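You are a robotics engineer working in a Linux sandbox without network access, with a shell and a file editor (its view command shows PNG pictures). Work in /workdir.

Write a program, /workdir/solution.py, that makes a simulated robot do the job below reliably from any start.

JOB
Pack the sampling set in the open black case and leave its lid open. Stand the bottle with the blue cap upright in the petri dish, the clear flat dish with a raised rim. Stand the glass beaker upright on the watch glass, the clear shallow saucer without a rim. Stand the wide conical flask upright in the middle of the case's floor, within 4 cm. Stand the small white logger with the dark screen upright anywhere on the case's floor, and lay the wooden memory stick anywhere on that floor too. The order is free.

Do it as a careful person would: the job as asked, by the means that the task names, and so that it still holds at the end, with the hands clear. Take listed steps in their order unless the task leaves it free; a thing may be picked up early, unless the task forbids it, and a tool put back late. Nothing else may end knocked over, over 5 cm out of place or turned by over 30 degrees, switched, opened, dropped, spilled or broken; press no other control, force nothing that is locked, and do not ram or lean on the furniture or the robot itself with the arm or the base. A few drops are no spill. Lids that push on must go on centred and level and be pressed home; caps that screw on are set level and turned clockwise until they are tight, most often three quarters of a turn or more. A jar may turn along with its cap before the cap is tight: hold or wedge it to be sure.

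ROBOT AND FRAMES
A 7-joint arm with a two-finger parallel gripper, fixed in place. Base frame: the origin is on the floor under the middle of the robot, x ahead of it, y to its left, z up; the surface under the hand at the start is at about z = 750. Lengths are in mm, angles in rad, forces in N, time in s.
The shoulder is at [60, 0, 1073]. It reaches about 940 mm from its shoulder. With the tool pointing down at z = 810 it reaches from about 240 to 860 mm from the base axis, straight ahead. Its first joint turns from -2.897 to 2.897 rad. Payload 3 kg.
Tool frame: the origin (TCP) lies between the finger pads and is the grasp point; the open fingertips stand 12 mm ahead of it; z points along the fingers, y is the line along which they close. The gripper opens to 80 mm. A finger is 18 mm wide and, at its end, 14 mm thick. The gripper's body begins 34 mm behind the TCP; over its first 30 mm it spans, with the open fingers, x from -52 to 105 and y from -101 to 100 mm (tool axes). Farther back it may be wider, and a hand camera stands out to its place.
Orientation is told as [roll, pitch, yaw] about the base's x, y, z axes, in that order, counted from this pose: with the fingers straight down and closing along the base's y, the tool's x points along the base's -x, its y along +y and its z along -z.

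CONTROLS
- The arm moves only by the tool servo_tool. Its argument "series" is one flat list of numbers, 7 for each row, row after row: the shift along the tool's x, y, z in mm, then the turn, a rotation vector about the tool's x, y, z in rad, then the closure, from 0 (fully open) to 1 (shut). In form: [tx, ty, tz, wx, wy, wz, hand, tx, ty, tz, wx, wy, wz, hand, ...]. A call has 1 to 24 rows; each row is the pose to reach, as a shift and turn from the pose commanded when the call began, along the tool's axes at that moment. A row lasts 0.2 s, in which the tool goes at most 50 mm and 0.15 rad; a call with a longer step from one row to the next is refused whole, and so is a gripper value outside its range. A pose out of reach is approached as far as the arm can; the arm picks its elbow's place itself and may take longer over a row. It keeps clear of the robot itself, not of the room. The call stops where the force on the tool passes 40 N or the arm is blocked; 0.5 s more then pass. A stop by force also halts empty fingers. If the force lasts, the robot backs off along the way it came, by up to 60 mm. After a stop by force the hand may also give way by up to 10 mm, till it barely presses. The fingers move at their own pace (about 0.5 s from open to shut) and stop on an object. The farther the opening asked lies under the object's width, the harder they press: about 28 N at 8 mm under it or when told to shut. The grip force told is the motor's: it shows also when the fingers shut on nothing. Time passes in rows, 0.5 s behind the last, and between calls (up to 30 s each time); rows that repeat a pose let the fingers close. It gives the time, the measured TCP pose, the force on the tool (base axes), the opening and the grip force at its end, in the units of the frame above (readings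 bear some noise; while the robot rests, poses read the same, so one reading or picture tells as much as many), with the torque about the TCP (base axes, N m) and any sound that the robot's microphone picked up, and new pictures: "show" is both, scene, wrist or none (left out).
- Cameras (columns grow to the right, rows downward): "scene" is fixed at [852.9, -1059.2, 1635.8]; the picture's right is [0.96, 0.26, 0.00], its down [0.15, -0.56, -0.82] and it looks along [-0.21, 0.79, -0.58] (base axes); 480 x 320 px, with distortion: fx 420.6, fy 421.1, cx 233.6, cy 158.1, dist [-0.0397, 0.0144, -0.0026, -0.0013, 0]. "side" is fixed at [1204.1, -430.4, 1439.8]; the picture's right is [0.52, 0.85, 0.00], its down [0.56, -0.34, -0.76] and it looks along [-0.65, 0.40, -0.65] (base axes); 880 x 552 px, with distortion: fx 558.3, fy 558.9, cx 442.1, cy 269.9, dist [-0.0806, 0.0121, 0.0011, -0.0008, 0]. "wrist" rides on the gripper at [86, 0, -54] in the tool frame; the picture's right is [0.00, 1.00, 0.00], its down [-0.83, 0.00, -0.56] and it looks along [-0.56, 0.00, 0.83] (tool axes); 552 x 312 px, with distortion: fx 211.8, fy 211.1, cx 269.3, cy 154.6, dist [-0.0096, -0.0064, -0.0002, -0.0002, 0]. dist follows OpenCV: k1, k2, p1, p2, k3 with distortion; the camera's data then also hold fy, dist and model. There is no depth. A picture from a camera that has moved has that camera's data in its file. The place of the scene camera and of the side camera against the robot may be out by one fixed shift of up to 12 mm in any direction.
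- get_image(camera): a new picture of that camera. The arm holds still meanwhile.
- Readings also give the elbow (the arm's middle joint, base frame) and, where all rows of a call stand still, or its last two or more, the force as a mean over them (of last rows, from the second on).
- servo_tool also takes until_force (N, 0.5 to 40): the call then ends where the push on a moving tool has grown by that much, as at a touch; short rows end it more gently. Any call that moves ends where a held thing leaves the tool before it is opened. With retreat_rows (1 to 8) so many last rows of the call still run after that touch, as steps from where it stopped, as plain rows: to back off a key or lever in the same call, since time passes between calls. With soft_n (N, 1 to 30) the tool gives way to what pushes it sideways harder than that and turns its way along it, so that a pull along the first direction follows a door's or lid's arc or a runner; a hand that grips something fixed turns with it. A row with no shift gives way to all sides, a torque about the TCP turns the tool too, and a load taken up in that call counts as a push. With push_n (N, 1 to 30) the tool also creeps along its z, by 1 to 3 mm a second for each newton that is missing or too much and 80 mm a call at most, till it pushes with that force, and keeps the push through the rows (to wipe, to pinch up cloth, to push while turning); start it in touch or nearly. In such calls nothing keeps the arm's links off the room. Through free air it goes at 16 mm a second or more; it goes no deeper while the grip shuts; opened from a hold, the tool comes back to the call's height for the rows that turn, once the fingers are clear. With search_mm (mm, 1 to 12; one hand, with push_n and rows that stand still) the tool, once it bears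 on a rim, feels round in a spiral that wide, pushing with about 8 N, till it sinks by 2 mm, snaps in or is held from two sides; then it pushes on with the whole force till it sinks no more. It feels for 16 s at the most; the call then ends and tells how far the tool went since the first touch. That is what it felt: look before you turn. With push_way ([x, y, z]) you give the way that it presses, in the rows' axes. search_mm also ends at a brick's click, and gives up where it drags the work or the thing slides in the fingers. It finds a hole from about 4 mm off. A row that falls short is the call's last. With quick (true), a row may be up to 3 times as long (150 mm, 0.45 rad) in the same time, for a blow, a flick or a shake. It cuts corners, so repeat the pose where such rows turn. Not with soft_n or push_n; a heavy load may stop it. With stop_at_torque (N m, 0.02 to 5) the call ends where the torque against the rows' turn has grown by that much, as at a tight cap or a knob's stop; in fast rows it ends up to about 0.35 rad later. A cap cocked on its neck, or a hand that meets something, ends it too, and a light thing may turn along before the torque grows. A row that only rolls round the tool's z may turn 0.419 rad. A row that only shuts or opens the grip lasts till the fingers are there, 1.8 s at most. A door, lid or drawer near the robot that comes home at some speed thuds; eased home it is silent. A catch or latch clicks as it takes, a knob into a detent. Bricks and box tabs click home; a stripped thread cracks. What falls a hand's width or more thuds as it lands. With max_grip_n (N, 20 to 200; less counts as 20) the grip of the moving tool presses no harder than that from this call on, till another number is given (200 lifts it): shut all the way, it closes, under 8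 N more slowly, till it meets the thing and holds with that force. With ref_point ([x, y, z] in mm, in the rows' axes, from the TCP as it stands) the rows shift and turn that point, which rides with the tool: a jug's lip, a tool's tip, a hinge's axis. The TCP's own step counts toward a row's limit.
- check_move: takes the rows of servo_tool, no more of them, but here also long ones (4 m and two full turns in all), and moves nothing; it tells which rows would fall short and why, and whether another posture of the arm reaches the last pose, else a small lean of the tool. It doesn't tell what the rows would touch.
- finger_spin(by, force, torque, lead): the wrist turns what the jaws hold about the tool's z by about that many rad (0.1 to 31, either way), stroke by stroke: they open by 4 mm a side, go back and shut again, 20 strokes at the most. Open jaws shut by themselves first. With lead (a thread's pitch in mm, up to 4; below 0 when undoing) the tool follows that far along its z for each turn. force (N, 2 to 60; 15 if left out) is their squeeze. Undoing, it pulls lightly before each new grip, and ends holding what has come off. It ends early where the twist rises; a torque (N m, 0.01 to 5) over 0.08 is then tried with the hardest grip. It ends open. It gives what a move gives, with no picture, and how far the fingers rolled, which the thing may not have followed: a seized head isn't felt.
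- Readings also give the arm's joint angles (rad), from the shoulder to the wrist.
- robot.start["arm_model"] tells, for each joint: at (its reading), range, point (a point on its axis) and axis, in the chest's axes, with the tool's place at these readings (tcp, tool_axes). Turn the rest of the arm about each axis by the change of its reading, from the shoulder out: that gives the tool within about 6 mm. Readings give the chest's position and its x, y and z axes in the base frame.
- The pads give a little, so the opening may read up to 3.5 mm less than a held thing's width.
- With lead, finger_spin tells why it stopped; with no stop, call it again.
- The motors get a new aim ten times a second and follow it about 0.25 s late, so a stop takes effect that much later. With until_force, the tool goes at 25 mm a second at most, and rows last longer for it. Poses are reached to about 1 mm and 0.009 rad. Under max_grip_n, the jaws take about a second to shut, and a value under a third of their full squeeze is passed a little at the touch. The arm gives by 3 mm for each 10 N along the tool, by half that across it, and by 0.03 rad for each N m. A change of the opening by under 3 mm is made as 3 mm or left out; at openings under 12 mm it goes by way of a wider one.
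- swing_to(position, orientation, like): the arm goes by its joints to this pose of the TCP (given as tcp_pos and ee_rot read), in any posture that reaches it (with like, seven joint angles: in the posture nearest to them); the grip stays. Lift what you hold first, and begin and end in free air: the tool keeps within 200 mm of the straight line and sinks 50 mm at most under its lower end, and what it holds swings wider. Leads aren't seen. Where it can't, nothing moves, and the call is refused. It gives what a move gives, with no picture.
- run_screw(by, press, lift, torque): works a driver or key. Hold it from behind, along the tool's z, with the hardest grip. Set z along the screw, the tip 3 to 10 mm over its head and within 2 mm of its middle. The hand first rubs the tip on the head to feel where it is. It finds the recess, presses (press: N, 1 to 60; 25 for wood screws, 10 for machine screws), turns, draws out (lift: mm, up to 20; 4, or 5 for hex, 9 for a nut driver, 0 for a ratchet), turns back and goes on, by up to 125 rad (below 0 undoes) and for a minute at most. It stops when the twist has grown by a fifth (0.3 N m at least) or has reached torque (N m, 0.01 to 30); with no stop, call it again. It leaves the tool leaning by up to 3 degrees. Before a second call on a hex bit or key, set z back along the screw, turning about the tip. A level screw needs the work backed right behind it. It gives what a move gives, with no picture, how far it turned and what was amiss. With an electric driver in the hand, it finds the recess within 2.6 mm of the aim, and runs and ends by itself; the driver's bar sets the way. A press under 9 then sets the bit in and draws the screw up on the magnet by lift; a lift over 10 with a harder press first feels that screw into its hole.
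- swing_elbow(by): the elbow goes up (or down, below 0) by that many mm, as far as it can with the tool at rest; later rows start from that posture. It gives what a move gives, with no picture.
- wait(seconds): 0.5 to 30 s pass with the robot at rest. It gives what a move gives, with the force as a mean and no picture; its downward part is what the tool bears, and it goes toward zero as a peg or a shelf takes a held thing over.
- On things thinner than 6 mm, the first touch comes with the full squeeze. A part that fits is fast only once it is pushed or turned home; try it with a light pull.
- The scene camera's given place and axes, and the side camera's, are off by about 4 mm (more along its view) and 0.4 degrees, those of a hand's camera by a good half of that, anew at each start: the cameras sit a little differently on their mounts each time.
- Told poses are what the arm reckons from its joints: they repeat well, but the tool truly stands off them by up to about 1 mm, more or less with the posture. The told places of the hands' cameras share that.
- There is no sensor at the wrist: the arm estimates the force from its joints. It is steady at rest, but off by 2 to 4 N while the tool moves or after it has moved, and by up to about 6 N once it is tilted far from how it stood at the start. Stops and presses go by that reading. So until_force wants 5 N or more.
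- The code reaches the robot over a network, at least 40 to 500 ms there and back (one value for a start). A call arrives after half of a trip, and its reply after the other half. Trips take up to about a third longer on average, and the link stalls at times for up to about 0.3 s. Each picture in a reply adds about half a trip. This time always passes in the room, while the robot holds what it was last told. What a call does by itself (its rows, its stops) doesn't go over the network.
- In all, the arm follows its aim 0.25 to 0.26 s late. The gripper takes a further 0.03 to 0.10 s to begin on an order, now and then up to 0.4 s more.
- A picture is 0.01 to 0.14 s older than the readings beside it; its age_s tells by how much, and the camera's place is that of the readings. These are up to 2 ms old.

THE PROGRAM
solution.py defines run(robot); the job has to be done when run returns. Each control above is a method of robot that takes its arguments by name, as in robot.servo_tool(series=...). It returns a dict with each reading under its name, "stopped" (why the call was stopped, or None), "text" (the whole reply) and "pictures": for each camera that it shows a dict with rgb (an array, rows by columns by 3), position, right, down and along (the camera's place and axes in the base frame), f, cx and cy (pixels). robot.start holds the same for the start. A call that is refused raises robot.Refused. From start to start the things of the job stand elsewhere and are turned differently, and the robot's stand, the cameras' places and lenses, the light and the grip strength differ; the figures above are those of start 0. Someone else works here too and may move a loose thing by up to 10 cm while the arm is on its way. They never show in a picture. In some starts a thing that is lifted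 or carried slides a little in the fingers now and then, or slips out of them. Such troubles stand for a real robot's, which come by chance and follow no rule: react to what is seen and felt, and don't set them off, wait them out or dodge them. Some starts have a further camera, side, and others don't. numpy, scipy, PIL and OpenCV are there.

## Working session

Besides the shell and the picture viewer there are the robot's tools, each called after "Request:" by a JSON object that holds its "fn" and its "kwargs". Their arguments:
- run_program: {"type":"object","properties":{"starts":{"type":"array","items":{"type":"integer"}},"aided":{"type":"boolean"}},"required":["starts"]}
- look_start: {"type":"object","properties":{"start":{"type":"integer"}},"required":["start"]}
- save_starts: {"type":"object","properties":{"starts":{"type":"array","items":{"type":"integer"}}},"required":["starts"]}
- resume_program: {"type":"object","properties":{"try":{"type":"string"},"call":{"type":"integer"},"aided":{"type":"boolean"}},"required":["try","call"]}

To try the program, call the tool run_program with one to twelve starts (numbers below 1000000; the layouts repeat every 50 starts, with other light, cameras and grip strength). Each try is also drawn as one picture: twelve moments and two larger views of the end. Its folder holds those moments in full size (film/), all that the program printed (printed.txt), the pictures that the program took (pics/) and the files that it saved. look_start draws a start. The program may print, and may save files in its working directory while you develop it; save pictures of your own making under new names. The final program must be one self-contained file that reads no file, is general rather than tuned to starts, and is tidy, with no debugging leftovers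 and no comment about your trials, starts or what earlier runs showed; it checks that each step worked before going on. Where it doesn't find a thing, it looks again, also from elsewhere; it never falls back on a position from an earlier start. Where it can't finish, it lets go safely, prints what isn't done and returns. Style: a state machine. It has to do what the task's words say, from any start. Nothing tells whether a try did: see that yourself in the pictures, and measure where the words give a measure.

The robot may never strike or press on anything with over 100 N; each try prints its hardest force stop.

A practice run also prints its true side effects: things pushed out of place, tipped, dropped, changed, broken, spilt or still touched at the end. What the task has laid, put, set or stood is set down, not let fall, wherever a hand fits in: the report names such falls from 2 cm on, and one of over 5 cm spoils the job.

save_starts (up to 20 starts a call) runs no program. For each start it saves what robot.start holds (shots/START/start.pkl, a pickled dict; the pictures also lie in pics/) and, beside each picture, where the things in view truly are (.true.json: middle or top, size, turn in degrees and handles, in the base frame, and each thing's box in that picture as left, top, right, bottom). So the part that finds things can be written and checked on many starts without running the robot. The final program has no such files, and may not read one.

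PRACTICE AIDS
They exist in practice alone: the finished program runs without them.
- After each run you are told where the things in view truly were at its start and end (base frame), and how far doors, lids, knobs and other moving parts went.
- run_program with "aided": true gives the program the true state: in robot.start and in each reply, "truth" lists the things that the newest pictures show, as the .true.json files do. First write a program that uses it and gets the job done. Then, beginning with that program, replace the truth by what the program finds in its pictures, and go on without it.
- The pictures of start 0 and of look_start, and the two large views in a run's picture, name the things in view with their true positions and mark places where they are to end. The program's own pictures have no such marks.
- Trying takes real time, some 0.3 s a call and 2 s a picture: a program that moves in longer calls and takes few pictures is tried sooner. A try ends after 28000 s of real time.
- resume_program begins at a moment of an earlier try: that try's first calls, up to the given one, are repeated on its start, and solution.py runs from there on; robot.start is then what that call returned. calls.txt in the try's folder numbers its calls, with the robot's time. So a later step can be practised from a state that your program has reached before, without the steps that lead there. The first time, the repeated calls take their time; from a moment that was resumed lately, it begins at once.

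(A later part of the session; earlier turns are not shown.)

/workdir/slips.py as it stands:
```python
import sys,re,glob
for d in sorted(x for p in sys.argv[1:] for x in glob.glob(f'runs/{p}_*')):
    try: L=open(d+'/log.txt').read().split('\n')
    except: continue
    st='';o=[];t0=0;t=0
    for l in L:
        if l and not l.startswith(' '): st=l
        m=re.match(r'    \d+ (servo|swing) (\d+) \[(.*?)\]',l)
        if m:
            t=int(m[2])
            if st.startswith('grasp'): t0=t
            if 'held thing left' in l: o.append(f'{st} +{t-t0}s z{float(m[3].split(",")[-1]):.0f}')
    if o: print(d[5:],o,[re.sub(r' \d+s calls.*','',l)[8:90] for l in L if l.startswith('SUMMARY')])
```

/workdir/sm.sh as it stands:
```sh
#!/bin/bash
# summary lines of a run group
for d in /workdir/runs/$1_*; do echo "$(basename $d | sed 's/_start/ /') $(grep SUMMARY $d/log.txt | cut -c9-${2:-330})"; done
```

Request:
{"fn": "run_program", "kwargs": {"starts": [243,218,251,253,254,256,258,259,260,261,263,264], "aided": true}}

```text
start 243: the program ran to its end; ended at 279 s after 156 calls; force stops 0; side effects: none; picture: runs/025_start243/film.png
truly, at the start (base frame, mm): wooden memory stick middle [755.0, 273.0, 851.0], turned -139.0 degrees; tool case top [571.0, -252.0, 754.0], turned 43.0 degrees; room logger middle [943.0, 83.0, 884.0], turned -136.0 degrees; water bottle middle [410.0, -30.0, 818.0], turned 29.0 degrees; petri dish middle [459.0, -263.0, 761.0], turned 133.0 degrees; lab beaker middle [465.0, 65.0, 797.0], turned -113.0 degrees; watch glass middle [591.0, -141.0, 759.0], turned 133.0 degrees; conical flask middle [122.0, -259.0, 822.0], turned 105.0 degrees; chromatograph standby key middle [272.0, 354.0, 1163.0], slid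 to -0.0 (shut 0.0, open 2.0); chromatograph plus key middle [262.0, 364.0, 974.0], slid to -0.0 (shut 0.0, open 2.0); cap middle [410.0, -30.0, 879.0], turned 29.0 degrees; ctrl key middle [501.0, 237.0, 771.0], slid to -0.0 (shut 0.0, open 3.0); fn key middle [518.0, 221.0, 771.0], slid to -0.0 (shut 0.0, open 3.0); shift key middle [514.0, 251.0, 771.0], slid to -0.0 (shut 0.0, open 3.0); backslash key middle [529.0, 236.0, 771.0], slid to -0.0 (shut 0.0, open 3.0); alt key middle [535.0, 204.0, 771.0], slid to -0.0 (shut 0.0, open 3.0)
truly, at the end (base frame, mm): wooden memory stick middle [556.0, -354.0, 759.0], turned -92.0 degrees; tool case top [571.0, -252.0, 754.0], turned 43.0 degrees; room logger middle [614.0, -321.0, 792.0], turned -91.0 degrees; water bottle middle [460.0, -264.0, 826.0], turned -78.0 degrees; petri dish middle [459.0, -263.0, 761.0], turned 133.0 degrees; lab beaker middle [593.0, -141.0, 811.0], turned 160.0 degrees; watch glass middle [591.0, -141.0, 759.0], turned 133.0 degrees; conical flask middle [556.0, -275.0, 826.0], turned 165.0 degrees; logger key middle [614.0, -321.0, 831.0], slid to -0.0 (shut 0.0, open 2.0); black box lid middle [668.0, -217.0, 811.0], turned -138.0 degrees; cap middle [460.0, -264.0, 886.0], turned -78.0 degrees; tool case lid middle [477.0, -151.0, 933.0], turned to 100.0 degrees (shut 0.0, open 100.0); small black box middle [671.0, -215.0, 799.0], turned -137.0 degrees; vial cap middle [745.0, -386.0, 782.0], turned -45.0 degrees; vial cap middle [776.0, -355.0, 782.0], turned -45.0 degrees; tool case middle [571.0, -252.0, 770.0], turned 43.0 degrees
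truly, parts that move: chromatograph standby key slides from 0 (shut) to 2 (open) mm: -0 at the start, -0 to -0 on the way, -0 at the end; chromatograph plus key slides from 0 (shut) to 2 (open) mm: -0 at the start, -0 to -0 on the way, -0 at the end; ctrl key slides from 0 (shut) to 3 (open) mm: -0 at the start, -0 to -0 on the way, -0 at the end; fn key slides from 0 (shut) to 3 (open) mm: -0 at the start, -0 to -0 on the way, -0 at the end; shift key slides from 0 (shut) to 3 (open) mm: -0 at the start, -0 to -0 on the way, -0 at the end; backslash key slides from 0 (shut) to 3 (open) mm: -0 at the start, -0 to -0 on the way, -0 at the end; alt key slides from 0 (shut) to 3 (open) mm: -0 at the start, -0 to -0 on the way, -0 at the end; tool case lid turns from 0 (shut) to 100 (open) degrees: 100 at the start, 100 to 100 on the way, 100 at the end
All five things are packed.

start 218: the program ran to its end; ended at 290 s after 154 calls; force stops 0; side effects: none; picture: runs/025_start218/film.png
truly, at the start (base frame, mm): wooden memory stick middle [407.0, 619.0, 851.0], turned -177.0 degrees; tool case top [648.0, 205.0, 754.0], turned 1.0 degrees; room logger middle [663.0, 672.0, 884.0], turned -12.0 degrees; water bottle middle [399.0, 34.0, 818.0], turned 3.0 degrees; petri dish middle [556.0, 271.0, 761.0], turned 91.0 degrees; lab beaker middle [379.0, 207.0, 797.0], turned 62.0 degrees; watch glass middle [740.0, 274.0, 760.0], turned 87.0 degrees; conical flask middle [559.0, -189.0, 822.0], turned -132.0 degrees; cap middle [399.0, 34.0, 879.0], turned 3.0 degrees
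truly, at the end (base frame, mm): wooden memory stick middle [587.0, 139.0, 759.0], turned 62.0 degrees; room logger middle [669.0, 127.0, 792.0], turned -28.0 degrees; water bottle middle [559.0, 269.0, 826.0], turned -56.0 degrees; petri dish middle [556.0, 271.0, 761.0], turned 91.0 degrees; lab beaker middle [745.0, 282.0, 811.0], turned -61.0 degrees; watch glass middle [745.0, 283.0, 759.0], turned 101.0 degrees; conical flask middle [651.0, 213.0, 826.0], turned -101.0 degrees; logger key middle [669.0, 127.0, 831.0], slid to -0.0 (shut 0.0, open 2.0); cap middle [559.0, 269.0, 886.0], turned -56.0 degrees; tool case lid middle [644.0, 343.0, 933.0], turned to 100.0 degrees (shut 0.0, open 100.0); small black box middle [754.0, 166.0, 796.0], turned -88.0 degrees; black box lid middle [770.0, 167.0, 798.0], turned -88.0 degrees; tool case middle [648.0, 205.0, 770.0], turned 1.0 degrees; vial cap middle [850.0, 154.0, 782.0], turned 0.0 degrees; vial cap middle [850.0, 197.0, 782.0], turned 0.0 degrees; sample vial middle [850.0, 154.0, 768.0], turned 0.0 degrees
truly, parts that move: tool case lid turns from 0 (shut) to 100 (open) degrees: 100 at the start, 100 to 100 on the way, 100 at the end; space key slides from 0 (shut) to 3 (open) mm: -0 at the start, -0 to -0 on the way, -0 at the end; second alt key slides from 0 (shut) to 3 (open) mm: -0 at the start, -0 to -0 on the way, -0 at the end; sys key slides from 0 (shut) to 3 (open) mm: -0 at the start, -0 to -0 on the way, -0 at the end; menu key slides from 0 (shut) to 3 (open) mm: -0 at the start, -0 to -0 on the way, -0 at the end; letter m key slides from 0 (shut) to 3 (open) mm: -0 at the start, -0 to -0 on the way, -0 at the end; letter n key slides from 0 (shut) to 3 (open) mm: -0 at the start, -0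 to -0 on the way, -0 at the end; monitor screen turns from 0 (shut) to 14 (open) degrees: -0 at the start, -0.1 to -0 on the way, -0.1 at the end
All five things are packed.

start 251: the program ran to its end; ended at 503 s after 259 calls; force stops 0; side effects: logger tipped; logger was dropped, not set down; room logger was let fall 19 cm into its place; picture: runs/025_start251/film.png
truly, at the start (base frame, mm): wooden memory stick middle [435.0, 613.0, 851.0], turned -150.0 degrees; tool case top [601.0, 72.0, 754.0], turned 95.0 degrees; room logger middle [653.0, 617.0, 884.0], turned -167.0 degrees; water bottle middle [398.0, 90.0, 818.0], turned 151.0 degrees; petri dish middle [542.0, -24.0, 761.0], turned -175.0 degrees; lab beaker middle [319.0, 225.0, 797.0], turned 11.0 degrees; watch glass middle [525.0, 155.0, 759.0], turned -175.0 degrees; conical flask middle [500.0, -181.0, 822.0], turned 38.0 degrees; tool case lid middle [464.0, 59.0, 933.0], turned to 100.0 degrees (shut 0.0, open 100.0); cap middle [398.0, 90.0, 879.0], turned 151.0 degrees; 10 mm spanner middle [447.0, 5.0, 753.0], turned -77.0 degrees; chromatograph standby key middle [-8.0, 343.0, 1163.0], slid to -0.0 (shut 0.0, open 2.0); tool case middle [601.0, 72.0, 770.0], turned 95.0 degrees
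truly, at the end (base frame, mm): wooden memory stick middle [672.0, -2.0, 759.0], turned -115.0 degrees; tool case top [601.0, 72.0, 754.0], turned 95.0 degrees; room logger middle [915.0, 557.0, 645.0], turned 44.0 degrees; water bottle middle [543.0, -23.0, 826.0], turned 51.0 degrees; petri dish middle [542.0, -24.0, 761.0], turned -175.0 degrees; lab beaker middle [523.0, 157.0, 811.0], turned -40.0 degrees; watch glass middle [525.0, 155.0, 759.0], turned -175.0 degrees; conical flask middle [601.0, 72.0, 826.0], turned 73.0 degrees; lot tag middle [520.0, 712.0, 856.0], turned -12.0 degrees; white memory stick middle [425.0, 669.0, 850.0], turned 20.0 degrees; monitor middle [540.0, 775.0, 946.0], turned 0.0 degrees; monitor screen middle [536.0, 787.0, 1110.0], turned to -0.1 degrees (shut 0.0, open 14.0); desktop computer middle [527.0, 728.0, 798.0], turned 1.0 degrees; tag string middle [535.0, 800.0, 860.0]; function twelve key middle [498.0, 534.0, 771.0], slid to -0.0 (shut 0.0, open 3.0); prt key middle [523.0, 534.0, 771.0], slid to -0.0 (shut 0.0, open 3.0)
truly, parts that move: tool case lid turns from 0 (shut) to 100 (open) degrees: 100 at the start, 100 to 100 on the way, 100 at the end; chromatograph standby key slides from 0 (shut) to 2 (open) mm: -0 at the start, -0 to -0 on the way, -0 at the end; second alt key slides from 0 (shut) to 3 (open) mm: -0 at the start, -0 to -0 on the way, -0 at the end; space key slides from 0 (shut) to 3 (open) mm: -0 at the start, -0 to -0 on the way, -0 at the end; sys key slides from 0 (shut) to 3 (open) mm: -0 at the start, -0 to -0 on the way, -0 at the end; menu key slides from 0 (shut) to 3 (open) mm: -0 at the start, -0 to -0 on the way, -0 at the end; logger key slides from 0 (shut) to 2 (open) mm: -0 at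 the start, -0 to -0 on the way, -0 at the end; monitor screen turns from 0 (shut) to 14 (open) degrees: -0 at the start, -0.1 to -0 on the way, -0.1 at the end
Not done: logger

start 253: the program ran to its end; ended at 259 s after 143 calls; force stops 0; side effects: none; picture: runs/025_start253/film.png
truly, at the start (base frame, mm): wooden memory stick middle [729.0, 195.0, 851.0], turned -57.0 degrees; tool case top [544.0, -233.0, 754.0], turned -135.0 degrees; room logger middle [912.0, 28.0, 884.0], turned 9.0 degrees; water bottle middle [344.0, -161.0, 818.0], turned -96.0 degrees; petri dish middle [656.0, -218.0, 761.0], turned -45.0 degrees; lab beaker middle [360.0, -7.0, 797.0], turned 82.0 degrees; watch glass middle [529.0, -345.0, 759.0], turned -45.0 degrees; conical flask middle [302.0, -404.0, 822.0], turned 56.0 degrees; cap middle [344.0, -161.0, 879.0], turned -96.0 degrees; space key middle [551.0, 120.0, 771.0], slid to -0.0 (shut 0.0, open 3.0); second alt key middle [603.0, 70.0, 771.0], slid to -0.0 (shut 0.0, open 3.0); letter n key middle [576.0, 122.0, 771.0], slid to -0.0 (shut 0.0, open 3.0); letter m key middle [590.0, 109.0, 771.0], slid to -0.0 (shut 0.0, open 3.0); sys key middle [620.0, 54.0, 771.0], slid to -0.0 (shut 0.0, open 3.0); letter b key middle [563.0, 135.0, 771.0], slid to -0.0 (shut 0.0, open 3.0); comma key middle [604.0, 96.0, 771.0], slid to -0.0 (shut 0.0, open 3.0)
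truly, at the end (base frame, mm): wooden memory stick middle [568.0, -145.0, 759.0], turned -105.0 degrees; tool case top [544.0, -233.0, 754.0], turned -135.0 degrees; room logger middle [465.0, -246.0, 792.0], turned 105.0 degrees; water bottle middle [655.0, -220.0, 826.0], turned 84.0 degrees; petri dish middle [656.0, -218.0, 761.0], turned -45.0 degrees; lab beaker middle [530.0, -345.0, 811.0], turned -164.0 degrees; watch glass middle [529.0, -345.0, 759.0], turned -45.0 degrees; conical flask middle [544.0, -235.0, 826.0], turned 117.0 degrees; logger key middle [465.0, -246.0, 831.0], slid to -0.0 (shut 0.0, open 2.0); cap middle [655.0, -220.0, 886.0], turned 84.0 degrees; tool case lid middle [642.0, -331.0, 933.0], turned to 100.0 degrees (shut 0.0, open 100.0); tool case middle [544.0, -233.0, 770.0], turned -135.0 degrees; 10 mm spanner middle [682.0, -295.0, 842.0], turned 47.0 degrees; small black box middle [686.0, -307.0, 792.0], turned -135.0 degrees; black box lid middle [695.0, -315.0, 793.0], turned -135.0 degrees; second ctrl key middle [654.0, 21.0, 771.0], slid to -0.0 (shut 0.0, open 3.0)
truly, parts that move: space key slides from 0 (shut) to 3 (open) mm: -0 at the start, -0 to -0 on the way, -0 at the end; second alt key slides from 0 (shut) to 3 (open) mm: -0 at the start, -0 to -0 on the way, -0 at the end; letter n key slides from 0 (shut) to 3 (open) mm: -0 at the start, -0 to -0 on the way, -0 at the end; letter m key slides from 0 (shut) to 3 (open) mm: -0 at the start, -0 to -0 on the way, -0 at the end; sys key slides from 0 (shut) to 3 (open) mm: -0 at the start, -0 to -0 on the way, -0 at the end; letter b key slides from 0 (shut) to 3 (open) mm: -0 at the start, -0 to -0 on the way, -0 at the end; comma key slides from 0 (shut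) to 3 (open) mm: -0 at the start, -0 to -0 on the way, -0 at the end; alt key slides from 0 (shut) to 3 (open) mm: -0 at the start, -0 to -0 on the way, -0 at the end
All five things are packed.

start 254: the program ran to its end; ended at 268 s after 147 calls; force stops 0; side effects: none; picture: runs/025_start254/film.png
truly, at the start (base frame, mm): wooden memory stick middle [726.0, 206.0, 851.0], turned 148.0 degrees; tool case top [544.0, -233.0, 754.0], turned -135.0 degrees; room logger middle [916.0, 34.0, 884.0], turned 23.0 degrees; water bottle middle [385.0, -128.0, 818.0], turned -109.0 degrees; petri dish middle [656.0, -217.0, 761.0], turned -45.0 degrees; lab beaker middle [471.0, -16.0, 797.0], turned -81.0 degrees; watch glass middle [529.0, -345.0, 759.0], turned -45.0 degrees; conical flask middle [259.0, -438.0, 822.0], turned -100.0 degrees; cap middle [385.0, -128.0, 879.0], turned -109.0 degrees; tool case lid middle [642.0, -330.0, 933.0], turned to 100.0 degrees (shut 0.0, open 100.0); tool case middle [544.0, -233.0, 770.0], turned -135.0 degrees; 10 mm spanner middle [682.0, -294.0, 842.0], turned 47.0 degrees; small black box middle [686.0, -307.0, 792.0], turned -135.0 degrees
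truly, at the end (base frame, mm): wooden memory stick middle [566.0, -143.0, 759.0], turned 75.0 degrees; tool case top [544.0, -233.0, 754.0], turned -135.0 degrees; room logger middle [465.0, -244.0, 792.0], turned 105.0 degrees; water bottle middle [655.0, -218.0, 826.0], turned 71.0 degrees; petri dish middle [656.0, -217.0, 761.0], turned -45.0 degrees; lab beaker middle [530.0, -347.0, 811.0], turned 133.0 degrees; watch glass middle [529.0, -345.0, 759.0], turned -45.0 degrees; conical flask middle [545.0, -234.0, 826.0], turned -55.0 degrees; logger key middle [465.0, -244.0, 831.0], slid to -0.0 (shut 0.0, open 2.0); cap middle [655.0, -218.0, 886.0], turned 71.0 degrees; tool case lid middle [642.0, -330.0, 933.0], turned to 100.0 degrees (shut 0.0, open 100.0); tool case middle [544.0, -233.0, 770.0], turned -135.0 degrees; 10 mm spanner middle [682.0, -294.0, 842.0], turned 47.0 degrees; small black box middle [686.0, -307.0, 792.0], turned -135.0 degrees; black box lid middle [695.0, -315.0, 793.0], turned -135.0 degrees; second ctrl key middle [654.0, 21.0, 771.0], slid to -0.0 (shut 0.0, open 3.0)
truly, parts that move: tool case lid turns from 0 (shut) to 100 (open) degrees: 100 at the start, 100 to 100 on the way, 100 at the end; second alt key slides from 0 (shut) to 3 (open) mm: -0 at the start, -0 to -0 on the way, -0 at the end; sys key slides from 0 (shut) to 3 (open) mm: -0 at the start, -0 to -0 on the way, -0 at the end; space key slides from 0 (shut) to 3 (open) mm: -0 at the start, -0 to -0 on the way, -0 at the end; menu key slides from 0 (shut) to 3 (open) mm: -0 at the start, -0 to -0 on the way, -0 at the end; second ctrl key slides from 0 (shut) to 3 (open) mm: -0 at the start, -0 to -0 on the way, -0 at the end; logger key slides from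 0 (shut) to 2 (open) mm: -0 at the start, -0 to -0 on the way, -0 at the end; monitor screen turns from 0 (shut) to 14 (open) degrees: -0 at the start, -0.1 to -0 on the way, -0.1 at the end
All five things are packed.

start 256: the program ran to its end; ended at 385 s after 180 calls; force stops 0; side effects: none; picture: runs/025_start256/film.png
truly, at the start (base frame, mm): wooden memory stick middle [643.0, 560.0, 851.0], turned 177.0 degrees; tool case top [709.0, 34.0, 754.0], turned -104.0 degrees; room logger middle [715.0, 566.0, 884.0], turned -151.0 degrees; water bottle middle [470.0, 118.0, 818.0], turned -102.0 degrees; petri dish middle [797.0, 104.0, 761.0], turned -14.0 degrees; lab beaker middle [406.0, 225.0, 797.0], turned 19.0 degrees; watch glass middle [753.0, -70.0, 759.0], turned -14.0 degrees; conical flask middle [365.0, -109.0, 822.0], turned 171.0 degrees; cap middle [470.0, 118.0, 879.0], turned -102.0 degrees; tool case lid middle [843.0, 0.0, 933.0], turned to 100.0 degrees (shut 0.0, open 100.0); tool case middle [709.0, 34.0, 770.0], turned -104.0 degrees
truly, at the end (base frame, mm): wooden memory stick middle [697.0, 119.0, 759.0], turned 136.0 degrees; tool case top [709.0, 34.0, 754.0], turned -104.0 degrees; room logger middle [627.0, -29.0, 792.0], turned 46.0 degrees; water bottle middle [470.0, 118.0, 818.0], turned -102.0 degrees; petri dish middle [797.0, 104.0, 761.0], turned -14.0 degrees; lab beaker middle [751.0, -71.0, 811.0], turned 15.0 degrees; watch glass middle [753.0, -70.0, 759.0], turned -14.0 degrees; conical flask middle [710.0, 34.0, 826.0], turned -38.0 degrees; tool case lid middle [843.0, 0.0, 933.0], turned to 100.0 degrees (shut 0.0, open 100.0); logger key middle [627.0, -29.0, 831.0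], slid to -0.0 (shut 0.0, open 2.0); small black box middle [785.0, 215.0, 816.0], turned -93.0 degrees; tool case middle [709.0, 34.0, 770.0], turned -104.0 degrees; black box lid middle [801.0, 214.0, 818.0], turned -92.0 degrees; cap middle [470.0, 118.0, 879.0], turned -102.0 degrees; vial cap middle [900.0, 104.0, 782.0], turned 0.0 degrees; 10 mm spanner middle [863.0, 46.0, 753.0], turned 79.0 degrees
truly, parts that move: tool case lid turns from 0 (shut) to 100 (open) degrees: 100 at the start, 100 to 100 on the way, 100 at the end; chromatograph standby key slides from 0 (shut) to 2 (open) mm: -0 at the start, -0 to -0 on the way, -0 at the end; second alt key slides from 0 (shut) to 3 (open) mm: -0 at the start, -0 to -0 on the way, -0 at the end; sys key slides from 0 (shut) to 3 (open) mm: -0 at the start, -0 to -0 on the way, -0 at the end; space key slides from 0 (shut) to 3 (open) mm: -0 at the start, -0 to -0 on the way, -0 at the end; menu key slides from 0 (shut) to 3 (open) mm: -0 at the start, -0 to -0 on the way, -0 at the end; comma key slides from 0 (shut) to 3 (open) mm: -0 at the start, -0 to -0 on the way, -0 at the end; dot key slides from 0 (shut) to 3 (open) mm: -0 at the start, -0 to -0 on the way, -0 at the end
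Not done: bottle

start 258: the program ran to its end; ended at 251 s after 138 calls; force stops 0; side effects: none; picture: runs/025_start258/film.png
truly, at the start (base frame, mm): wooden memory stick middle [374.0, 680.0, 851.0], turned -8.0 degrees; tool case top [600.0, 170.0, 754.0], turned -90.0 degrees; room logger middle [647.0, 623.0, 884.0], turned -17.0 degrees; water bottle middle [399.0, 56.0, 818.0], turned -84.0 degrees; petri dish middle [668.0, 260.0, 761.0], turned 0.0 degrees; lab beaker middle [318.0, 245.0, 797.0], turned -25.0 degrees; watch glass middle [668.0, 80.0, 759.0], turned 0.0 degrees; conical flask middle [354.0, -112.0, 822.0], turned -85.0 degrees; cap middle [399.0, 56.0, 879.0], turned -84.0 degrees; tool case lid middle [738.0, 170.0, 933.0], turned to 100.0 degrees (shut 0.0, open 100.0); tool case middle [600.0, 170.0, 770.0], turned -90.0 degrees
truly, at the end (base frame, mm): wooden memory stick middle [536.0, 250.0, 759.0], turned 45.0 degrees; tool case top [600.0, 170.0, 754.0], turned -90.0 degrees; room logger middle [569.0, 89.0, 792.0], turned 0.0 degrees; water bottle middle [667.0, 258.0, 826.0], turned 111.0 degrees; petri dish middle [668.0, 260.0, 761.0], turned 0.0 degrees; lab beaker middle [671.0, 78.0, 811.0], turned 137.0 degrees; watch glass middle [668.0, 80.0, 759.0], turned 0.0 degrees; conical flask middle [601.0, 169.0, 826.0], turned -55.0 degrees; logger key middle [569.0, 89.0, 831.0], slid to -0.0 (shut 0.0, open 2.0); cap middle [667.0, 258.0, 886.0], turned 111.0 degrees; tool case lid middle [738.0, 170.0, 933.0], turned to 100.0 degrees (shut 0.0, open 100.0); tool case middle [600.0, 170.0, 770.0], turned -90.0 degrees; 10 mm spanner middle [740.0, 224.0, 842.0], turned 92.0 degrees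; small black box middle [752.0, 218.0, 792.0], turned -90.0 degrees; black box lid middle [764.0, 218.0, 793.0], turned -90.0 degrees; second ctrl key middle [498.0, 428.0, 771.0], slid to -0.0 (shut 0.0, open 3.0)
truly, parts that move: tool case lid turns from 0 (shut) to 100 (open) degrees: 100 at the start, 100 to 100 on the way, 100 at the end; second alt key slides from 0 (shut) to 3 (open) mm: -0 at the start, -0 to -0 on the way, -0 at the end; space key slides from 0 (shut) to 3 (open) mm: -0 at the start, -0 to -0 on the way, -0 at the end; sys key slides from 0 (shut) to 3 (open) mm: -0 at the start, -0 to -0 on the way, -0 at the end; menu key slides from 0 (shut) to 3 (open) mm: -0 at the start, -0 to -0 on the way, -0 at the end; logger key slides from 0 (shut) to 2 (open) mm: -0 at the start, -0 to -0 on the way, -0 at the end; monitor screen turns from 0 (shut) to 14 (open) degrees: -0 at the start, -0.1 to -0 on the way, -0.1 at the end; prt key slides from 0 (shut) to 3 (open) mm: -0 at the start, -0 to -0 on the way, -0 at the end
All five things are packed.

start 259: the program ran to its end; ended at 232 s after 132 calls; force stops 0; side effects: none; picture: runs/025_start259/film.png
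truly, at the start (base frame, mm): wooden memory stick middle [724.0, 208.0, 851.0], turned -69.0 degrees; tool case top [544.0, -233.0, 754.0], turned -135.0 degrees; room logger middle [944.0, 77.0, 884.0], turned -57.0 degrees; water bottle middle [257.0, -235.0, 818.0], turned 22.0 degrees; petri dish middle [656.0, -217.0, 761.0], turned -45.0 degrees; lab beaker middle [409.0, 40.0, 797.0], turned -179.0 degrees; watch glass middle [529.0, -345.0, 759.0], turned -45.0 degrees; conical flask middle [305.0, -498.0, 822.0], turned 173.0 degrees; tool case lid middle [642.0, -330.0, 933.0], turned to 100.0 degrees (shut 0.0, open 100.0); menu key middle [637.0, 38.0, 771.0], slid to -0.0 (shut 0.0, open 3.0); sys key middle [620.0, 54.0, 771.0], slid to -0.0 (shut 0.0, open 3.0); second ctrl key middle [654.0, 21.0, 771.0], slid to -0.0 (shut 0.0, open 3.0); second alt key middle [603.0, 71.0, 771.0], slid to -0.0 (shut 0.0, open 3.0); left key middle [675.0, 2.0, 771.0], slid to -0.0 (shut 0.0, open 3.0); down key middle [688.0, -11.0, 771.0], slid to -0.0 (shut 0.0, open 3.0); second shift key middle [657.0, 45.0, 771.0], slid to -0.0 (shut 0.0, open 3.0)
truly, at the end (base frame, mm): wooden memory stick middle [568.0, -144.0, 759.0], turned -105.0 degrees; tool case top [544.0, -233.0, 754.0], turned -135.0 degrees; room logger middle [455.0, -280.0, 792.0], turned -45.0 degrees; water bottle middle [657.0, -217.0, 826.0], turned -158.0 degrees; petri dish middle [656.0, -217.0, 761.0], turned -45.0 degrees; lab beaker middle [528.0, -345.0, 811.0], turned -29.0 degrees; watch glass middle [529.0, -345.0, 759.0], turned -45.0 degrees; conical flask middle [539.0, -230.0, 826.0], turned -142.0 degrees; logger key middle [455.0, -280.0, 831.0], slid to -0.0 (shut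 0.0, open 2.0); cap middle [657.0, -217.0, 886.0], turned -158.0 degrees; tool case lid middle [642.0, -330.0, 933.0], turned to 100.0 degrees (shut 0.0, open 100.0); tool case middle [544.0, -233.0, 770.0], turned -135.0 degrees; small black box middle [686.0, -307.0, 792.0], turned -135.0 degrees; black box lid middle [695.0, -315.0, 793.0], turned -135.0 degrees; second ctrl key middle [654.0, 21.0, 771.0], slid to -0.0 (shut 0.0, open 3.0); left key middle [675.0, 2.0, 771.0], slid to -0.0 (shut 0.0, open 3.0)
truly, parts that move: tool case lid turns from 0 (shut) to 100 (open) degrees: 100 at the start, 100 to 100 on the way, 100 at the end; menu key slides from 0 (shut) to 3 (open) mm: -0 at the start, -0 to -0 on the way, -0 at the end; sys key slides from 0 (shut) to 3 (open) mm: -0 at the start, -0 to -0 on the way, -0 at the end; second ctrl key slides from 0 (shut) to 3 (open) mm: -0 at the start, -0 to -0 on the way, -0 at the end; second alt key slides from 0 (shut) to 3 (open) mm: -0 at the start, -0 to -0 on the way, -0 at the end; left key slides from 0 (shut) to 3 (open) mm: -0 at the start, -0 to -0 on the way, -0 at the end; down key slides from 0 (shut) to 3 (open) mm: -0 at the start, -0 to -0 on the way, -0 at the end; second shift key slides from 0 (shut) to 3 (open) mm: -0 at the start, -0 to -0 on the way, -0 at the end
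All five things are packed.

start 260: the program ran to its end; ended at 222 s after 132 calls; force stops 0; side effects: none; picture: runs/025_start260/film.png
truly, at the start (base frame, mm): wooden memory stick middle [765.0, 200.0, 851.0], turned -123.0 degrees; tool case top [580.0, -268.0, 754.0], turned -135.0 degrees; room logger middle [815.0, 97.0, 884.0], turned -55.0 degrees; water bottle middle [419.0, -160.0, 818.0], turned 129.0 degrees; petri dish middle [691.0, -253.0, 761.0], turned -45.0 degrees; lab beaker middle [508.0, -66.0, 797.0], turned -8.0 degrees; watch glass middle [564.0, -380.0, 759.0], turned -45.0 degrees; conical flask middle [305.0, -500.0, 822.0], turned -66.0 degrees; chromatograph standby key middle [272.0, 284.0, 1163.0], slid to -0.0 (shut 0.0, open 2.0); chromatograph cool key middle [254.0, 302.0, 1163.0], slid to -0.0 (shut 0.0, open 2.0); chromatograph stop key middle [237.0, 319.0, 1163.0], slid to -0.0 (shut 0.0, open 2.0); chromatograph plus key middle [262.0, 293.0, 974.0], slid to -0.0 (shut 0.0, open 2.0); chromatograph start key middle [220.0, 336.0, 1163.0], slid to -0.0 (shut 0.0, open 2.0); chromatograph minus key middle [230.0, 326.0, 974.0], slid to -0.0 (shut 0.0, open 2.0); cap middle [419.0, -160.0, 879.0], turned 129.0 degrees; ctrl key middle [501.0, 166.0, 771.0], slid to -0.0 (shut 0.0, open 3.0)
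truly, at the end (base frame, mm): wooden memory stick middle [602.0, -179.0, 759.0], turned -120.0 degrees; tool case top [580.0, -268.0, 754.0], turned -135.0 degrees; room logger middle [490.0, -292.0, 792.0], turned -105.0 degrees; water bottle middle [690.0, -253.0, 826.0], turned -36.0 degrees; petri dish middle [691.0, -253.0, 761.0], turned -45.0 degrees; lab beaker middle [566.0, -382.0, 811.0], turned 137.0 degrees; watch glass middle [564.0, -381.0, 759.0], turned -45.0 degrees; conical flask middle [581.0, -270.0, 826.0], turned 24.0 degrees; logger key middle [490.0, -292.0, 831.0], slid to -0.0 (shut 0.0, open 2.0); cap middle [690.0, -253.0, 886.0], turned -36.0 degrees; tool case lid middle [677.0, -366.0, 933.0], turned to 100.0 degrees (shut 0.0, open 100.0); tool case middle [580.0, -268.0, 770.0], turned -135.0 degrees; 10 mm spanner middle [717.0, -330.0, 842.0], turned 47.0 degrees; small black box middle [721.0, -342.0, 792.0], turned -135.0 degrees; black box lid middle [730.0, -351.0, 793.0], turned -135.0 degrees; second ctrl key middle [690.0, -14.0, 771.0], slid to -0.0 (shut 0.0, open 3.0)
truly, parts that move: chromatograph standby key slides from 0 (shut) to 2 (open) mm: -0 at the start, -0 to -0 on the way, -0 at the end; chromatograph cool key slides from 0 (shut) to 2 (open) mm: -0 at the start, -0 to -0 on the way, -0 at the end; chromatograph stop key slides from 0 (shut) to 2 (open) mm: -0 at the start, -0 to -0 on the way, -0 at the end; chromatograph plus key slides from 0 (shut) to 2 (open) mm: -0 at the start, -0 to -0 on the way, -0 at the end; chromatograph start key slides from 0 (shut) to 2 (open) mm: -0 at the start, -0 to -0 on the way, -0 at the end; chromatograph minus key slides from 0 (shut) to 2 (open) mm: -0 at the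 start, -0 to -0 on the way, -0 at the end; ctrl key slides from 0 (shut) to 3 (open) mm: -0 at the start, -0 to -0 on the way, -0 at the end; tool case lid turns from 0 (shut) to 100 (open) degrees: 100 at the start, 100 to 100 on the way, 100 at the end
All five things are packed.

start 261: the program ran to its end; ended at 246 s after 147 calls; force stops 0; side effects: none; picture: runs/025_start261/film.png
truly, at the start (base frame, mm): wooden memory stick middle [764.0, 171.0, 851.0], turned 114.0 degrees; tool case top [601.0, -274.0, 754.0], turned 45.0 degrees; room logger middle [872.0, 47.0, 884.0], turned -21.0 degrees; water bottle middle [324.0, -177.0, 818.0], turned 35.0 degrees; petri dish middle [489.0, -290.0, 761.0], turned 135.0 degrees; lab beaker middle [459.0, -23.0, 797.0], turned 177.0 degrees; watch glass middle [617.0, -163.0, 759.0], turned 135.0 degrees; conical flask middle [222.0, -392.0, 822.0], turned 99.0 degrees; chromatograph plus key middle [262.0, 293.0, 974.0], slid to -0.0 (shut 0.0, open 2.0); chromatograph standby key middle [272.0, 284.0, 1163.0], slid to -0.0 (shut 0.0, open 2.0); chromatograph cool key middle [254.0, 302.0, 1163.0], slid to -0.0 (shut 0.0, open 2.0); chromatograph stop key middle [237.0, 319.0, 1163.0], slid to -0.0 (shut 0.0, open 2.0); backtick key middle [552.0, 223.0, 771.0], slid to -0.0 (shut 0.0, open 3.0); tab key middle [542.0, 206.0, 771.0], slid to -0.0 (shut 0.0, open 3.0); escape key middle [572.0, 245.0, 771.0], slid to -0.0 (shut 0.0, open 3.0); caps key middle [530.0, 190.0, 771.0], slid to -0.0 (shut 0.0, open 3.0)
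truly, at the end (base frame, mm): wooden memory stick middle [590.0, -377.0, 759.0], turned -166.0 degrees; tool case top [601.0, -274.0, 754.0], turned 45.0 degrees; room logger middle [681.0, -263.0, 792.0], turned 105.0 degrees; water bottle middle [489.0, -291.0, 826.0], turned -71.0 degrees; petri dish middle [489.0, -290.0, 761.0], turned 135.0 degrees; lab beaker middle [616.0, -161.0, 811.0], turned -58.0 degrees; watch glass middle [617.0, -163.0, 759.0], turned 135.0 degrees; conical flask middle [601.0, -274.0, 826.0], turned 114.0 degrees; logger key middle [681.0, -263.0, 831.0], slid to -0.0 (shut 0.0, open 2.0); cap middle [489.0, -291.0, 886.0], turned -71.0 degrees; small black box middle [757.0, -372.0, 791.0], turned -141.0 degrees; tool case lid middle [503.0, -177.0, 933.0], turned to 100.0 degrees (shut 0.0, open 100.0); black box lid middle [761.0, -377.0, 781.0], turned -141.0 degrees; vial cap middle [777.0, -428.0, 782.0], turned -46.0 degrees; tool case middle [601.0, -274.0, 770.0], turned 45.0 degrees; preparation rack middle [808.0, -469.0, 761.0], turned -45.0 degrees
truly, parts that move: chromatograph plus key slides from 0 (shut) to 2 (open) mm: -0 at the start, -0 to -0 on the way, -0 at the end; chromatograph standby key slides from 0 (shut) to 2 (open) mm: -0 at the start, -0 to -0 on the way, -0 at the end; chromatograph cool key slides from 0 (shut) to 2 (open) mm: -0 at the start, -0 to -0 on the way, -0 at the end; chromatograph stop key slides from 0 (shut) to 2 (open) mm: -0 at the start, -0 to -0 on the way, -0 at the end; backtick key slides from 0 (shut) to 3 (open) mm: -0 at the start, -0 to -0 on the way, -0 at the end; tab key slides from 0 (shut) to 3 (open) mm: -0 at the start, -0 to -0 on the way, -0 at the end; escape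 key slides from 0 (shut) to 3 (open) mm: -0 at the start, -0 to -0 on the way, -0 at the end; caps key slides from 0 (shut) to 3 (open) mm: -0 at the start, -0 to -0 on the way, -0 at the end
All five things are packed.

start 263: the program ran to its end; ended at 264 s after 151 calls; force stops 0; side effects: none; picture: runs/025_start263/film.png
truly, at the start (base frame, mm): wooden memory stick middle [449.0, 728.0, 851.0], turned 13.0 degrees; tool case top [650.0, 220.0, 754.0], turned -90.0 degrees; room logger middle [695.0, 660.0, 884.0], turned -139.0 degrees; water bottle middle [368.0, 128.0, 818.0], turned -28.0 degrees; petri dish middle [718.0, 310.0, 761.0], turned 0.0 degrees; lab beaker middle [412.0, 293.0, 797.0], turned -106.0 degrees; watch glass middle [718.0, 130.0, 759.0], turned 0.0 degrees; conical flask middle [595.0, -80.0, 822.0], turned -37.0 degrees; cap middle [368.0, 128.0, 879.0], turned -28.0 degrees; alt key middle [334.0, 473.0, 771.0], slid to -0.0 (shut 0.0, open 3.0); space key middle [405.0, 474.0, 771.0], slid to -0.0 (shut 0.0, open 3.0); fn key middle [310.0, 472.0, 771.0], slid to -0.0 (shut 0.0, open 3.0); letter c key middle [364.0, 492.0, 771.0], slid to -0.0 (shut 0.0, open 3.0); letter x key middle [345.0, 492.0, 771.0], slid to -0.0 (shut 0.0, open 3.0); letter v key middle [383.0, 493.0, 771.0], slid to -0.0 (shut 0.0, open 3.0); letter z key middle [326.0, 492.0, 771.0], slid to -0.0 (shut 0.0, open 3.0)
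truly, at the end (base frame, mm): wooden memory stick middle [586.0, 300.0, 759.0], turned 45.0 degrees; tool case top [650.0, 220.0, 754.0], turned -90.0 degrees; room logger middle [603.0, 139.0, 792.0], turned 105.0 degrees; water bottle middle [716.0, 307.0, 826.0], turned 138.0 degrees; petri dish middle [718.0, 310.0, 761.0], turned 0.0 degrees; lab beaker middle [720.0, 128.0, 811.0], turned 134.0 degrees; watch glass middle [718.0, 130.0, 759.0], turned 0.0 degrees; conical flask middle [651.0, 220.0, 826.0], turned -30.0 degrees; logger key middle [603.0, 139.0, 831.0], slid to -0.0 (shut 0.0, open 2.0); cap middle [716.0, 307.0, 886.0], turned 138.0 degrees; tool case lid middle [788.0, 220.0, 933.0], turned to 100.0 degrees (shut 0.0, open 100.0); tool case middle [650.0, 220.0, 770.0], turned -90.0 degrees; small black box middle [802.0, 268.0, 792.0], turned -90.0 degrees; second ctrl key middle [548.0, 478.0, 771.0], slid to -0.0 (shut 0.0, open 3.0); left key middle [576.0, 478.0, 771.0], slid to -0.0 (shut 0.0, open 3.0); menu key middle [524.0, 477.0, 771.0], slid to -0.0 (shut 0.0, open 3.0)
truly, parts that move: alt key slides from 0 (shut) to 3 (open) mm: -0 at the start, -0 to -0 on the way, -0 at the end; space key slides from 0 (shut) to 3 (open) mm: -0 at the start, -0 to -0 on the way, -0 at the end; fn key slides from 0 (shut) to 3 (open) mm: -0 at the start, -0 to -0 on the way, -0 at the end; letter c key slides from 0 (shut) to 3 (open) mm: -0 at the start, -0 to -0 on the way, -0 at the end; letter x key slides from 0 (shut) to 3 (open) mm: -0 at the start, -0 to -0 on the way, -0 at the end; letter v key slides from 0 (shut) to 3 (open) mm: -0 at the start, -0 to -0 on the way, -0 at the end; letter z key slides from 0 (shut) to 3 (open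) mm: -0 at the start, -0 to -0 on the way, -0 at the end; tool case lid turns from 0 (shut) to 100 (open) degrees: 100 at the start, 100 to 100 on the way, 100 at the end
All five things are packed.

start 264: the program ran to its end; ended at 287 s after 158 calls; force stops 0; side effects: none; picture: runs/025_start264/film.png
truly, at the start (base frame, mm): wooden memory stick middle [451.0, 664.0, 851.0], turned -43.0 degrees; tool case top [693.0, 81.0, 754.0], turned -60.0 degrees; room logger middle [663.0, 660.0, 884.0], turned -95.0 degrees; water bottle middle [382.0, 129.0, 818.0], turned -28.0 degrees; petri dish middle [706.0, 193.0, 761.0], turned 30.0 degrees; lab beaker middle [446.0, 262.0, 797.0], turned 155.0 degrees; watch glass middle [797.0, 38.0, 759.0], turned 30.0 degrees; conical flask middle [389.0, 6.0, 822.0], turned 9.0 degrees; cap middle [382.0, 129.0, 879.0], turned -28.0 degrees; tool case middle [693.0, 81.0, 770.0], turned -60.0 degrees
truly, at the end (base frame, mm): wooden memory stick middle [686.0, 1.0, 759.0], turned -105.0 degrees; tool case top [693.0, 81.0, 754.0], turned -60.0 degrees; room logger middle [613.0, 126.0, 792.0], turned -135.0 degrees; water bottle middle [704.0, 193.0, 826.0], turned 153.0 degrees; petri dish middle [706.0, 193.0, 761.0], turned 30.0 degrees; lab beaker middle [796.0, 38.0, 811.0], turned -15.0 degrees; watch glass middle [797.0, 38.0, 759.0], turned 30.0 degrees; conical flask middle [694.0, 79.0, 826.0], turned -66.0 degrees; logger key middle [613.0, 126.0, 831.0], slid to -0.0 (shut 0.0, open 2.0); cap middle [704.0, 193.0, 886.0], turned 153.0 degrees; tool case lid middle [812.0, 151.0, 933.0], turned to 100.0 degrees (shut 0.0, open 100.0); tool case middle [693.0, 81.0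, 770.0], turned -60.0 degrees; 10 mm spanner middle [778.0, 211.0, 832.0], turned 119.0 degrees; small black box middle [797.0, 271.0, 792.0], turned -85.0 degrees; black box lid middle [813.0, 272.0, 794.0], turned -85.0 degrees; vial cap middle [900.0, 204.0, 782.0], turned 0.0 degrees
truly, parts that move: tool case lid turns from 0 (shut) to 100 (open) degrees: 100 at the start, 100 to 100 on the way, 100 at the end; second alt key slides from 0 (shut) to 3 (open) mm: -0 at the start, -0 to -0 on the way, -0 at the end; space key slides from 0 (shut) to 3 (open) mm: -0 at the start, -0 to -0 on the way, -0 at the end; sys key slides from 0 (shut) to 3 (open) mm: -0 at the start, -0 to -0 on the way, -0 at the end; menu key slides from 0 (shut) to 3 (open) mm: -0 at the start, -0 to -0 on the way, -0 at the end; pad zero key slides from 0 (shut) to 3 (open) mm: -0 at the start, -0 to -0 on the way, -0 at the end; backspace key slides from 0 (shut) to 3 (open) mm: -0 at the start, -0 to -0 on the way, -0 at the end; end key slides from 0 (shut) to 3 (open) mm: -0 at the start, -0 to -0 on the way, -0 at the end
All five things are packed.
```

```bash
cd /workdir; ./sm.sh 025 300; python slips.py 025; grep -n -B14 -A8 'held thing left' runs/025_start251/log.txt | cut -c1-170;  grep -v '^    ' runs/025_start256/log.txt | cut -c1-150 | sed -n '1,34p'
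```

```text
025 218 woo log bea1 bot4 fla9 478s calls155 moved watch glass 2 t0 @grasp box; shift box; moved watch glass 7 t0 @shift box; recover box; relocate box
025 243 woo log bea2 bot1 fla27 465s calls157 push_box box; moved conical flask 62 t0 @approach flask; relocate flask
025 251 woo log!BAD(z611,t90) bea3 bot1 fla0 755s calls260 stop@carry logger:the held thing left the tool; the commanded pose is now the ; recover logger; moved room logger 83 t90 @recover logger; relocate logger; search logger; noplan bottle; shift bottle; release bottle; relocate bottle; start_ove
025 253 woo log bea1 bot2 fla2 457s calls144 moved lab beaker 26 t0 @approach beaker; moved lab beaker 34 t0 @approach beaker; relocate beaker; moved lab beaker 22 t0 @relocate beaker
025 254 woo log bea2 bot1 fla1 448s calls148 slide@try_hold logger [ -2.6  -1.1 -24.3] true[ -2.1  -0.8 -25. ]; release logger; relocate logger
025 256 woo log bea2 bot327!BAD(z750,t0) fla1 633s calls181 moved wooden memory stick 31 t0 @approach stick; relocate stick; release stick; relocate stick; release stick; relocate stick; release stick; relocate stick; release stick; relocate stick; noplan wooden; noplan bottle; start_over bottle
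025 258 woo log bea4 bot2 fla1 436s calls139 
025 259 woo log bea1 bot1 fla6 394s calls133 
025 260 woo log bea2 bot1 fla2 379s calls133 slide@aim stick [ 0. -0.  0.] true[-0.3 -0.2 -8. ]
025 261 woo log bea2 bot1 fla0 430s calls148 
025 263 woo log bea3 bot4 fla1 445s calls152 stop@hoist flask:stopped in row 6: the held thing left the tool; the commande; recover flask; relocate flask
025 264 woo log bea1 bot2 fla2 472s calls159 moved lab beaker 57 t0 @approach beaker; relocate beaker; relocate logger
025_start251 ['carry logger +5s z992'] ['woo log!BAD(z611,t90) bea3 bot1 fla0']
025_start263 ['hoist flask +2s z939'] ['woo log bea3 bot4 fla1']
77-    45 servo 93 [626.4, 609.8, 928.9] [0.2, -0.3, 1.5] 60.2 0.1  
78-    46 pic [653.0, 617.0, 884.0] [846.0, 922.0] -167.0 0
79-  shows logger True 0.53 shift 0.9
80-grasp logger
81-    47 servo 96 [641.5, 612.7, 900.3] [-0.2, 1.9, 1.3] 60.2 0.1  
82-    48 servo 97 [641.4, 612.7, 900.7] [-0.2, 2.1, 1.5] 27.7 38.6  
83-    49 servo 98 [641.4, 612.7, 900.7] [-0.1, 2.1, 1.3] 28.0 19.6  
84-    50 servo 100 [641.4, 612.5, 926.0] [0.9, 2.1, -1.4] 28.0 20.0  
85-try_hold logger
86-    51 pic [653.0, 616.0, 909.0] [871.0, 947.0] -168.0 0
87-  slide [-0. -0. -0.] true [-0.1  1.2  0. ] 0
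88-hoist logger
89-    52 servo 103 [641.9, 612.3, 979.4] [1.2, 2.4, 0.0] 28.0 20.5  
90-carry logger
91:    53 swing 105 [728.4, 488.5, 991.8] [5.0, -3.0, 1.3] 24.9 0.0 the held thing left the tool; the commanded pose is now the measured one ['heard: thud, click, thud']
92-recover logger
93-    54 servo 106 [722.4, 496.1, 990.8] [1.9, 1.0, 0.8] 80.1 0.1  
94-  MOVED room logger [841. 522. 658.] [915. 557. 645.] 90
95-relocate logger
96-    55 swing 109 [685.8, 467.1, 972.6] [1.5, 2.1, 1.2] 80.1 0.1  
97-    56 pic [915.0, 557.0, 645.0] [611.0, 679.0] 44.0 90
98-    57 swing 111 [740.0, 390.7, 952.2] [0.1, 1.2, 1.4] 80.1 0.1  
99-    58 pic [915.0, 557.0, 645.0] [611.0, 679.0] 44.0 90
--
406-    253 pic [915.0, 557.0, 645.0] [611.0, 679.0] 44.0 90
407-  search logger 2 0.32 e[-261.2  -63.3] z163 y45 0.9s
408-    254 swing 495 [462.6, 621.2, 985.0] [-0.3, 1.4, -1.3] 79.8 0.0  
409-    255 pic [915.0, 557.0, 645.0] [611.0, 679.0] 44.0 90
410-  search logger 3 0.32 e[-306.2 -152.8] z163 y49 1.3s
411-    256 swing 499 [586.9, 632.8, 969.2] [0.8, 0.9, 0.5] 79.8 0.0  
412-    257 pic [915.0, 557.0, 645.0] [611.0, 679.0] 44.0 90
413-  search logger 3 0.32 e[-174.9   92.5] z139 y148 1.2s
414-    258 swing 503 [503.4, 622.6, 991.3] [1.1, 1.5, 1.1] 79.8 0.0  
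415-    259 pic [915.0, 557.0, 645.0] [611.0, 679.0] 44.0 90
416-  search logger 3 0.47 e[-472.1   13.3] z139 y136 1.2s
417-choose logger
418-review logger
419-finish logger
420:SUMMARY woo log!BAD(z611,t90) bea3 bot1 fla0 755s calls260 stop@carry logger:the held thing left the tool; the commanded pose is now the ; recover logger; moved room 
survey 
  ws [418.2 523.7] 1.2 0.19
  case [712.2  33.9] -104.3 0.45 {'name': 'tool case', 'top': [709.0, 34.0, 754.0], 'size': [270.0, 230.0], 'yaw': -104.0}
  ws [410.3 534. ] -0.2 0.44
  case [710.9  33.9] -104.4 0.51 {'name': 'tool case', 'top': [709.0, 34.0, 754.0], 'size': [270.0, 230.0], 'yaw': -104.0}
  search bottle 2 0.78 e[0.2 0.2] z0 0.4s
  search beaker 2 0.70 e[1.7 1.7] z0 0.5s
  search flask 2 0.69 e[-0.4  1.3] z0 0.8s
  search logger 2 0.78 e[ 1.3 -0.3] z-0 y-180 2.4s
  search wooden memory stick 2 0.89 e[0.4 0.2] z0 y0 1.3s
  search white memory stick 2 0.79 e[-0.9  0.8] z0 y-0 0.9s
inspect_case 
  box 0.88 [799.9 212.9 817.6] [([785.0, 215.0, 816.0], -93.0, 88), ([801.0, 214.0, 818.0], -92.0, 90)]
  search watch glass 4 0.84 e[-0.3 -1.6] z0 1.4s
  search petri dish 4 0.67 e[-1.4 -0.5] z0 2.5s
choose 
  plan wooden memory stick w21 tilt36 n2 8s
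approach stick
  confirm wooden memory stick True 0.82 shift 0.7 single e[ 0.6 -0.5] z0 y-0 now e[ 0.6 -0.3] z0 y-0 
  MOVED wooden memory stick [643. 560. 851.] [650. 590. 851.] 0
  shows wooden memory stick False 0.04 shift 0.9
relocate stick
  search wooden memory stick 2 0.75 e[1.1 0.7] z0 y0 1.4s
choose stick
  plan wooden memory stick w64 tilt24 n3 2s
approach stick
  confirm wooden memory stick True 0.83 shift 1.2 single e[ 0.3 -0.2] z-0 y0 now e[ 0.3 -0.1] z0 y0 
  shows wooden memory stick True 0.80 shift 0.4
grasp stick
release stick
relocate stick
  search wooden memory stick 2 0.87 e[1.1 0.1] z0 y1 1.0s
choose stick
  plan wooden memory stick w64 tilt24 n1 2s
```

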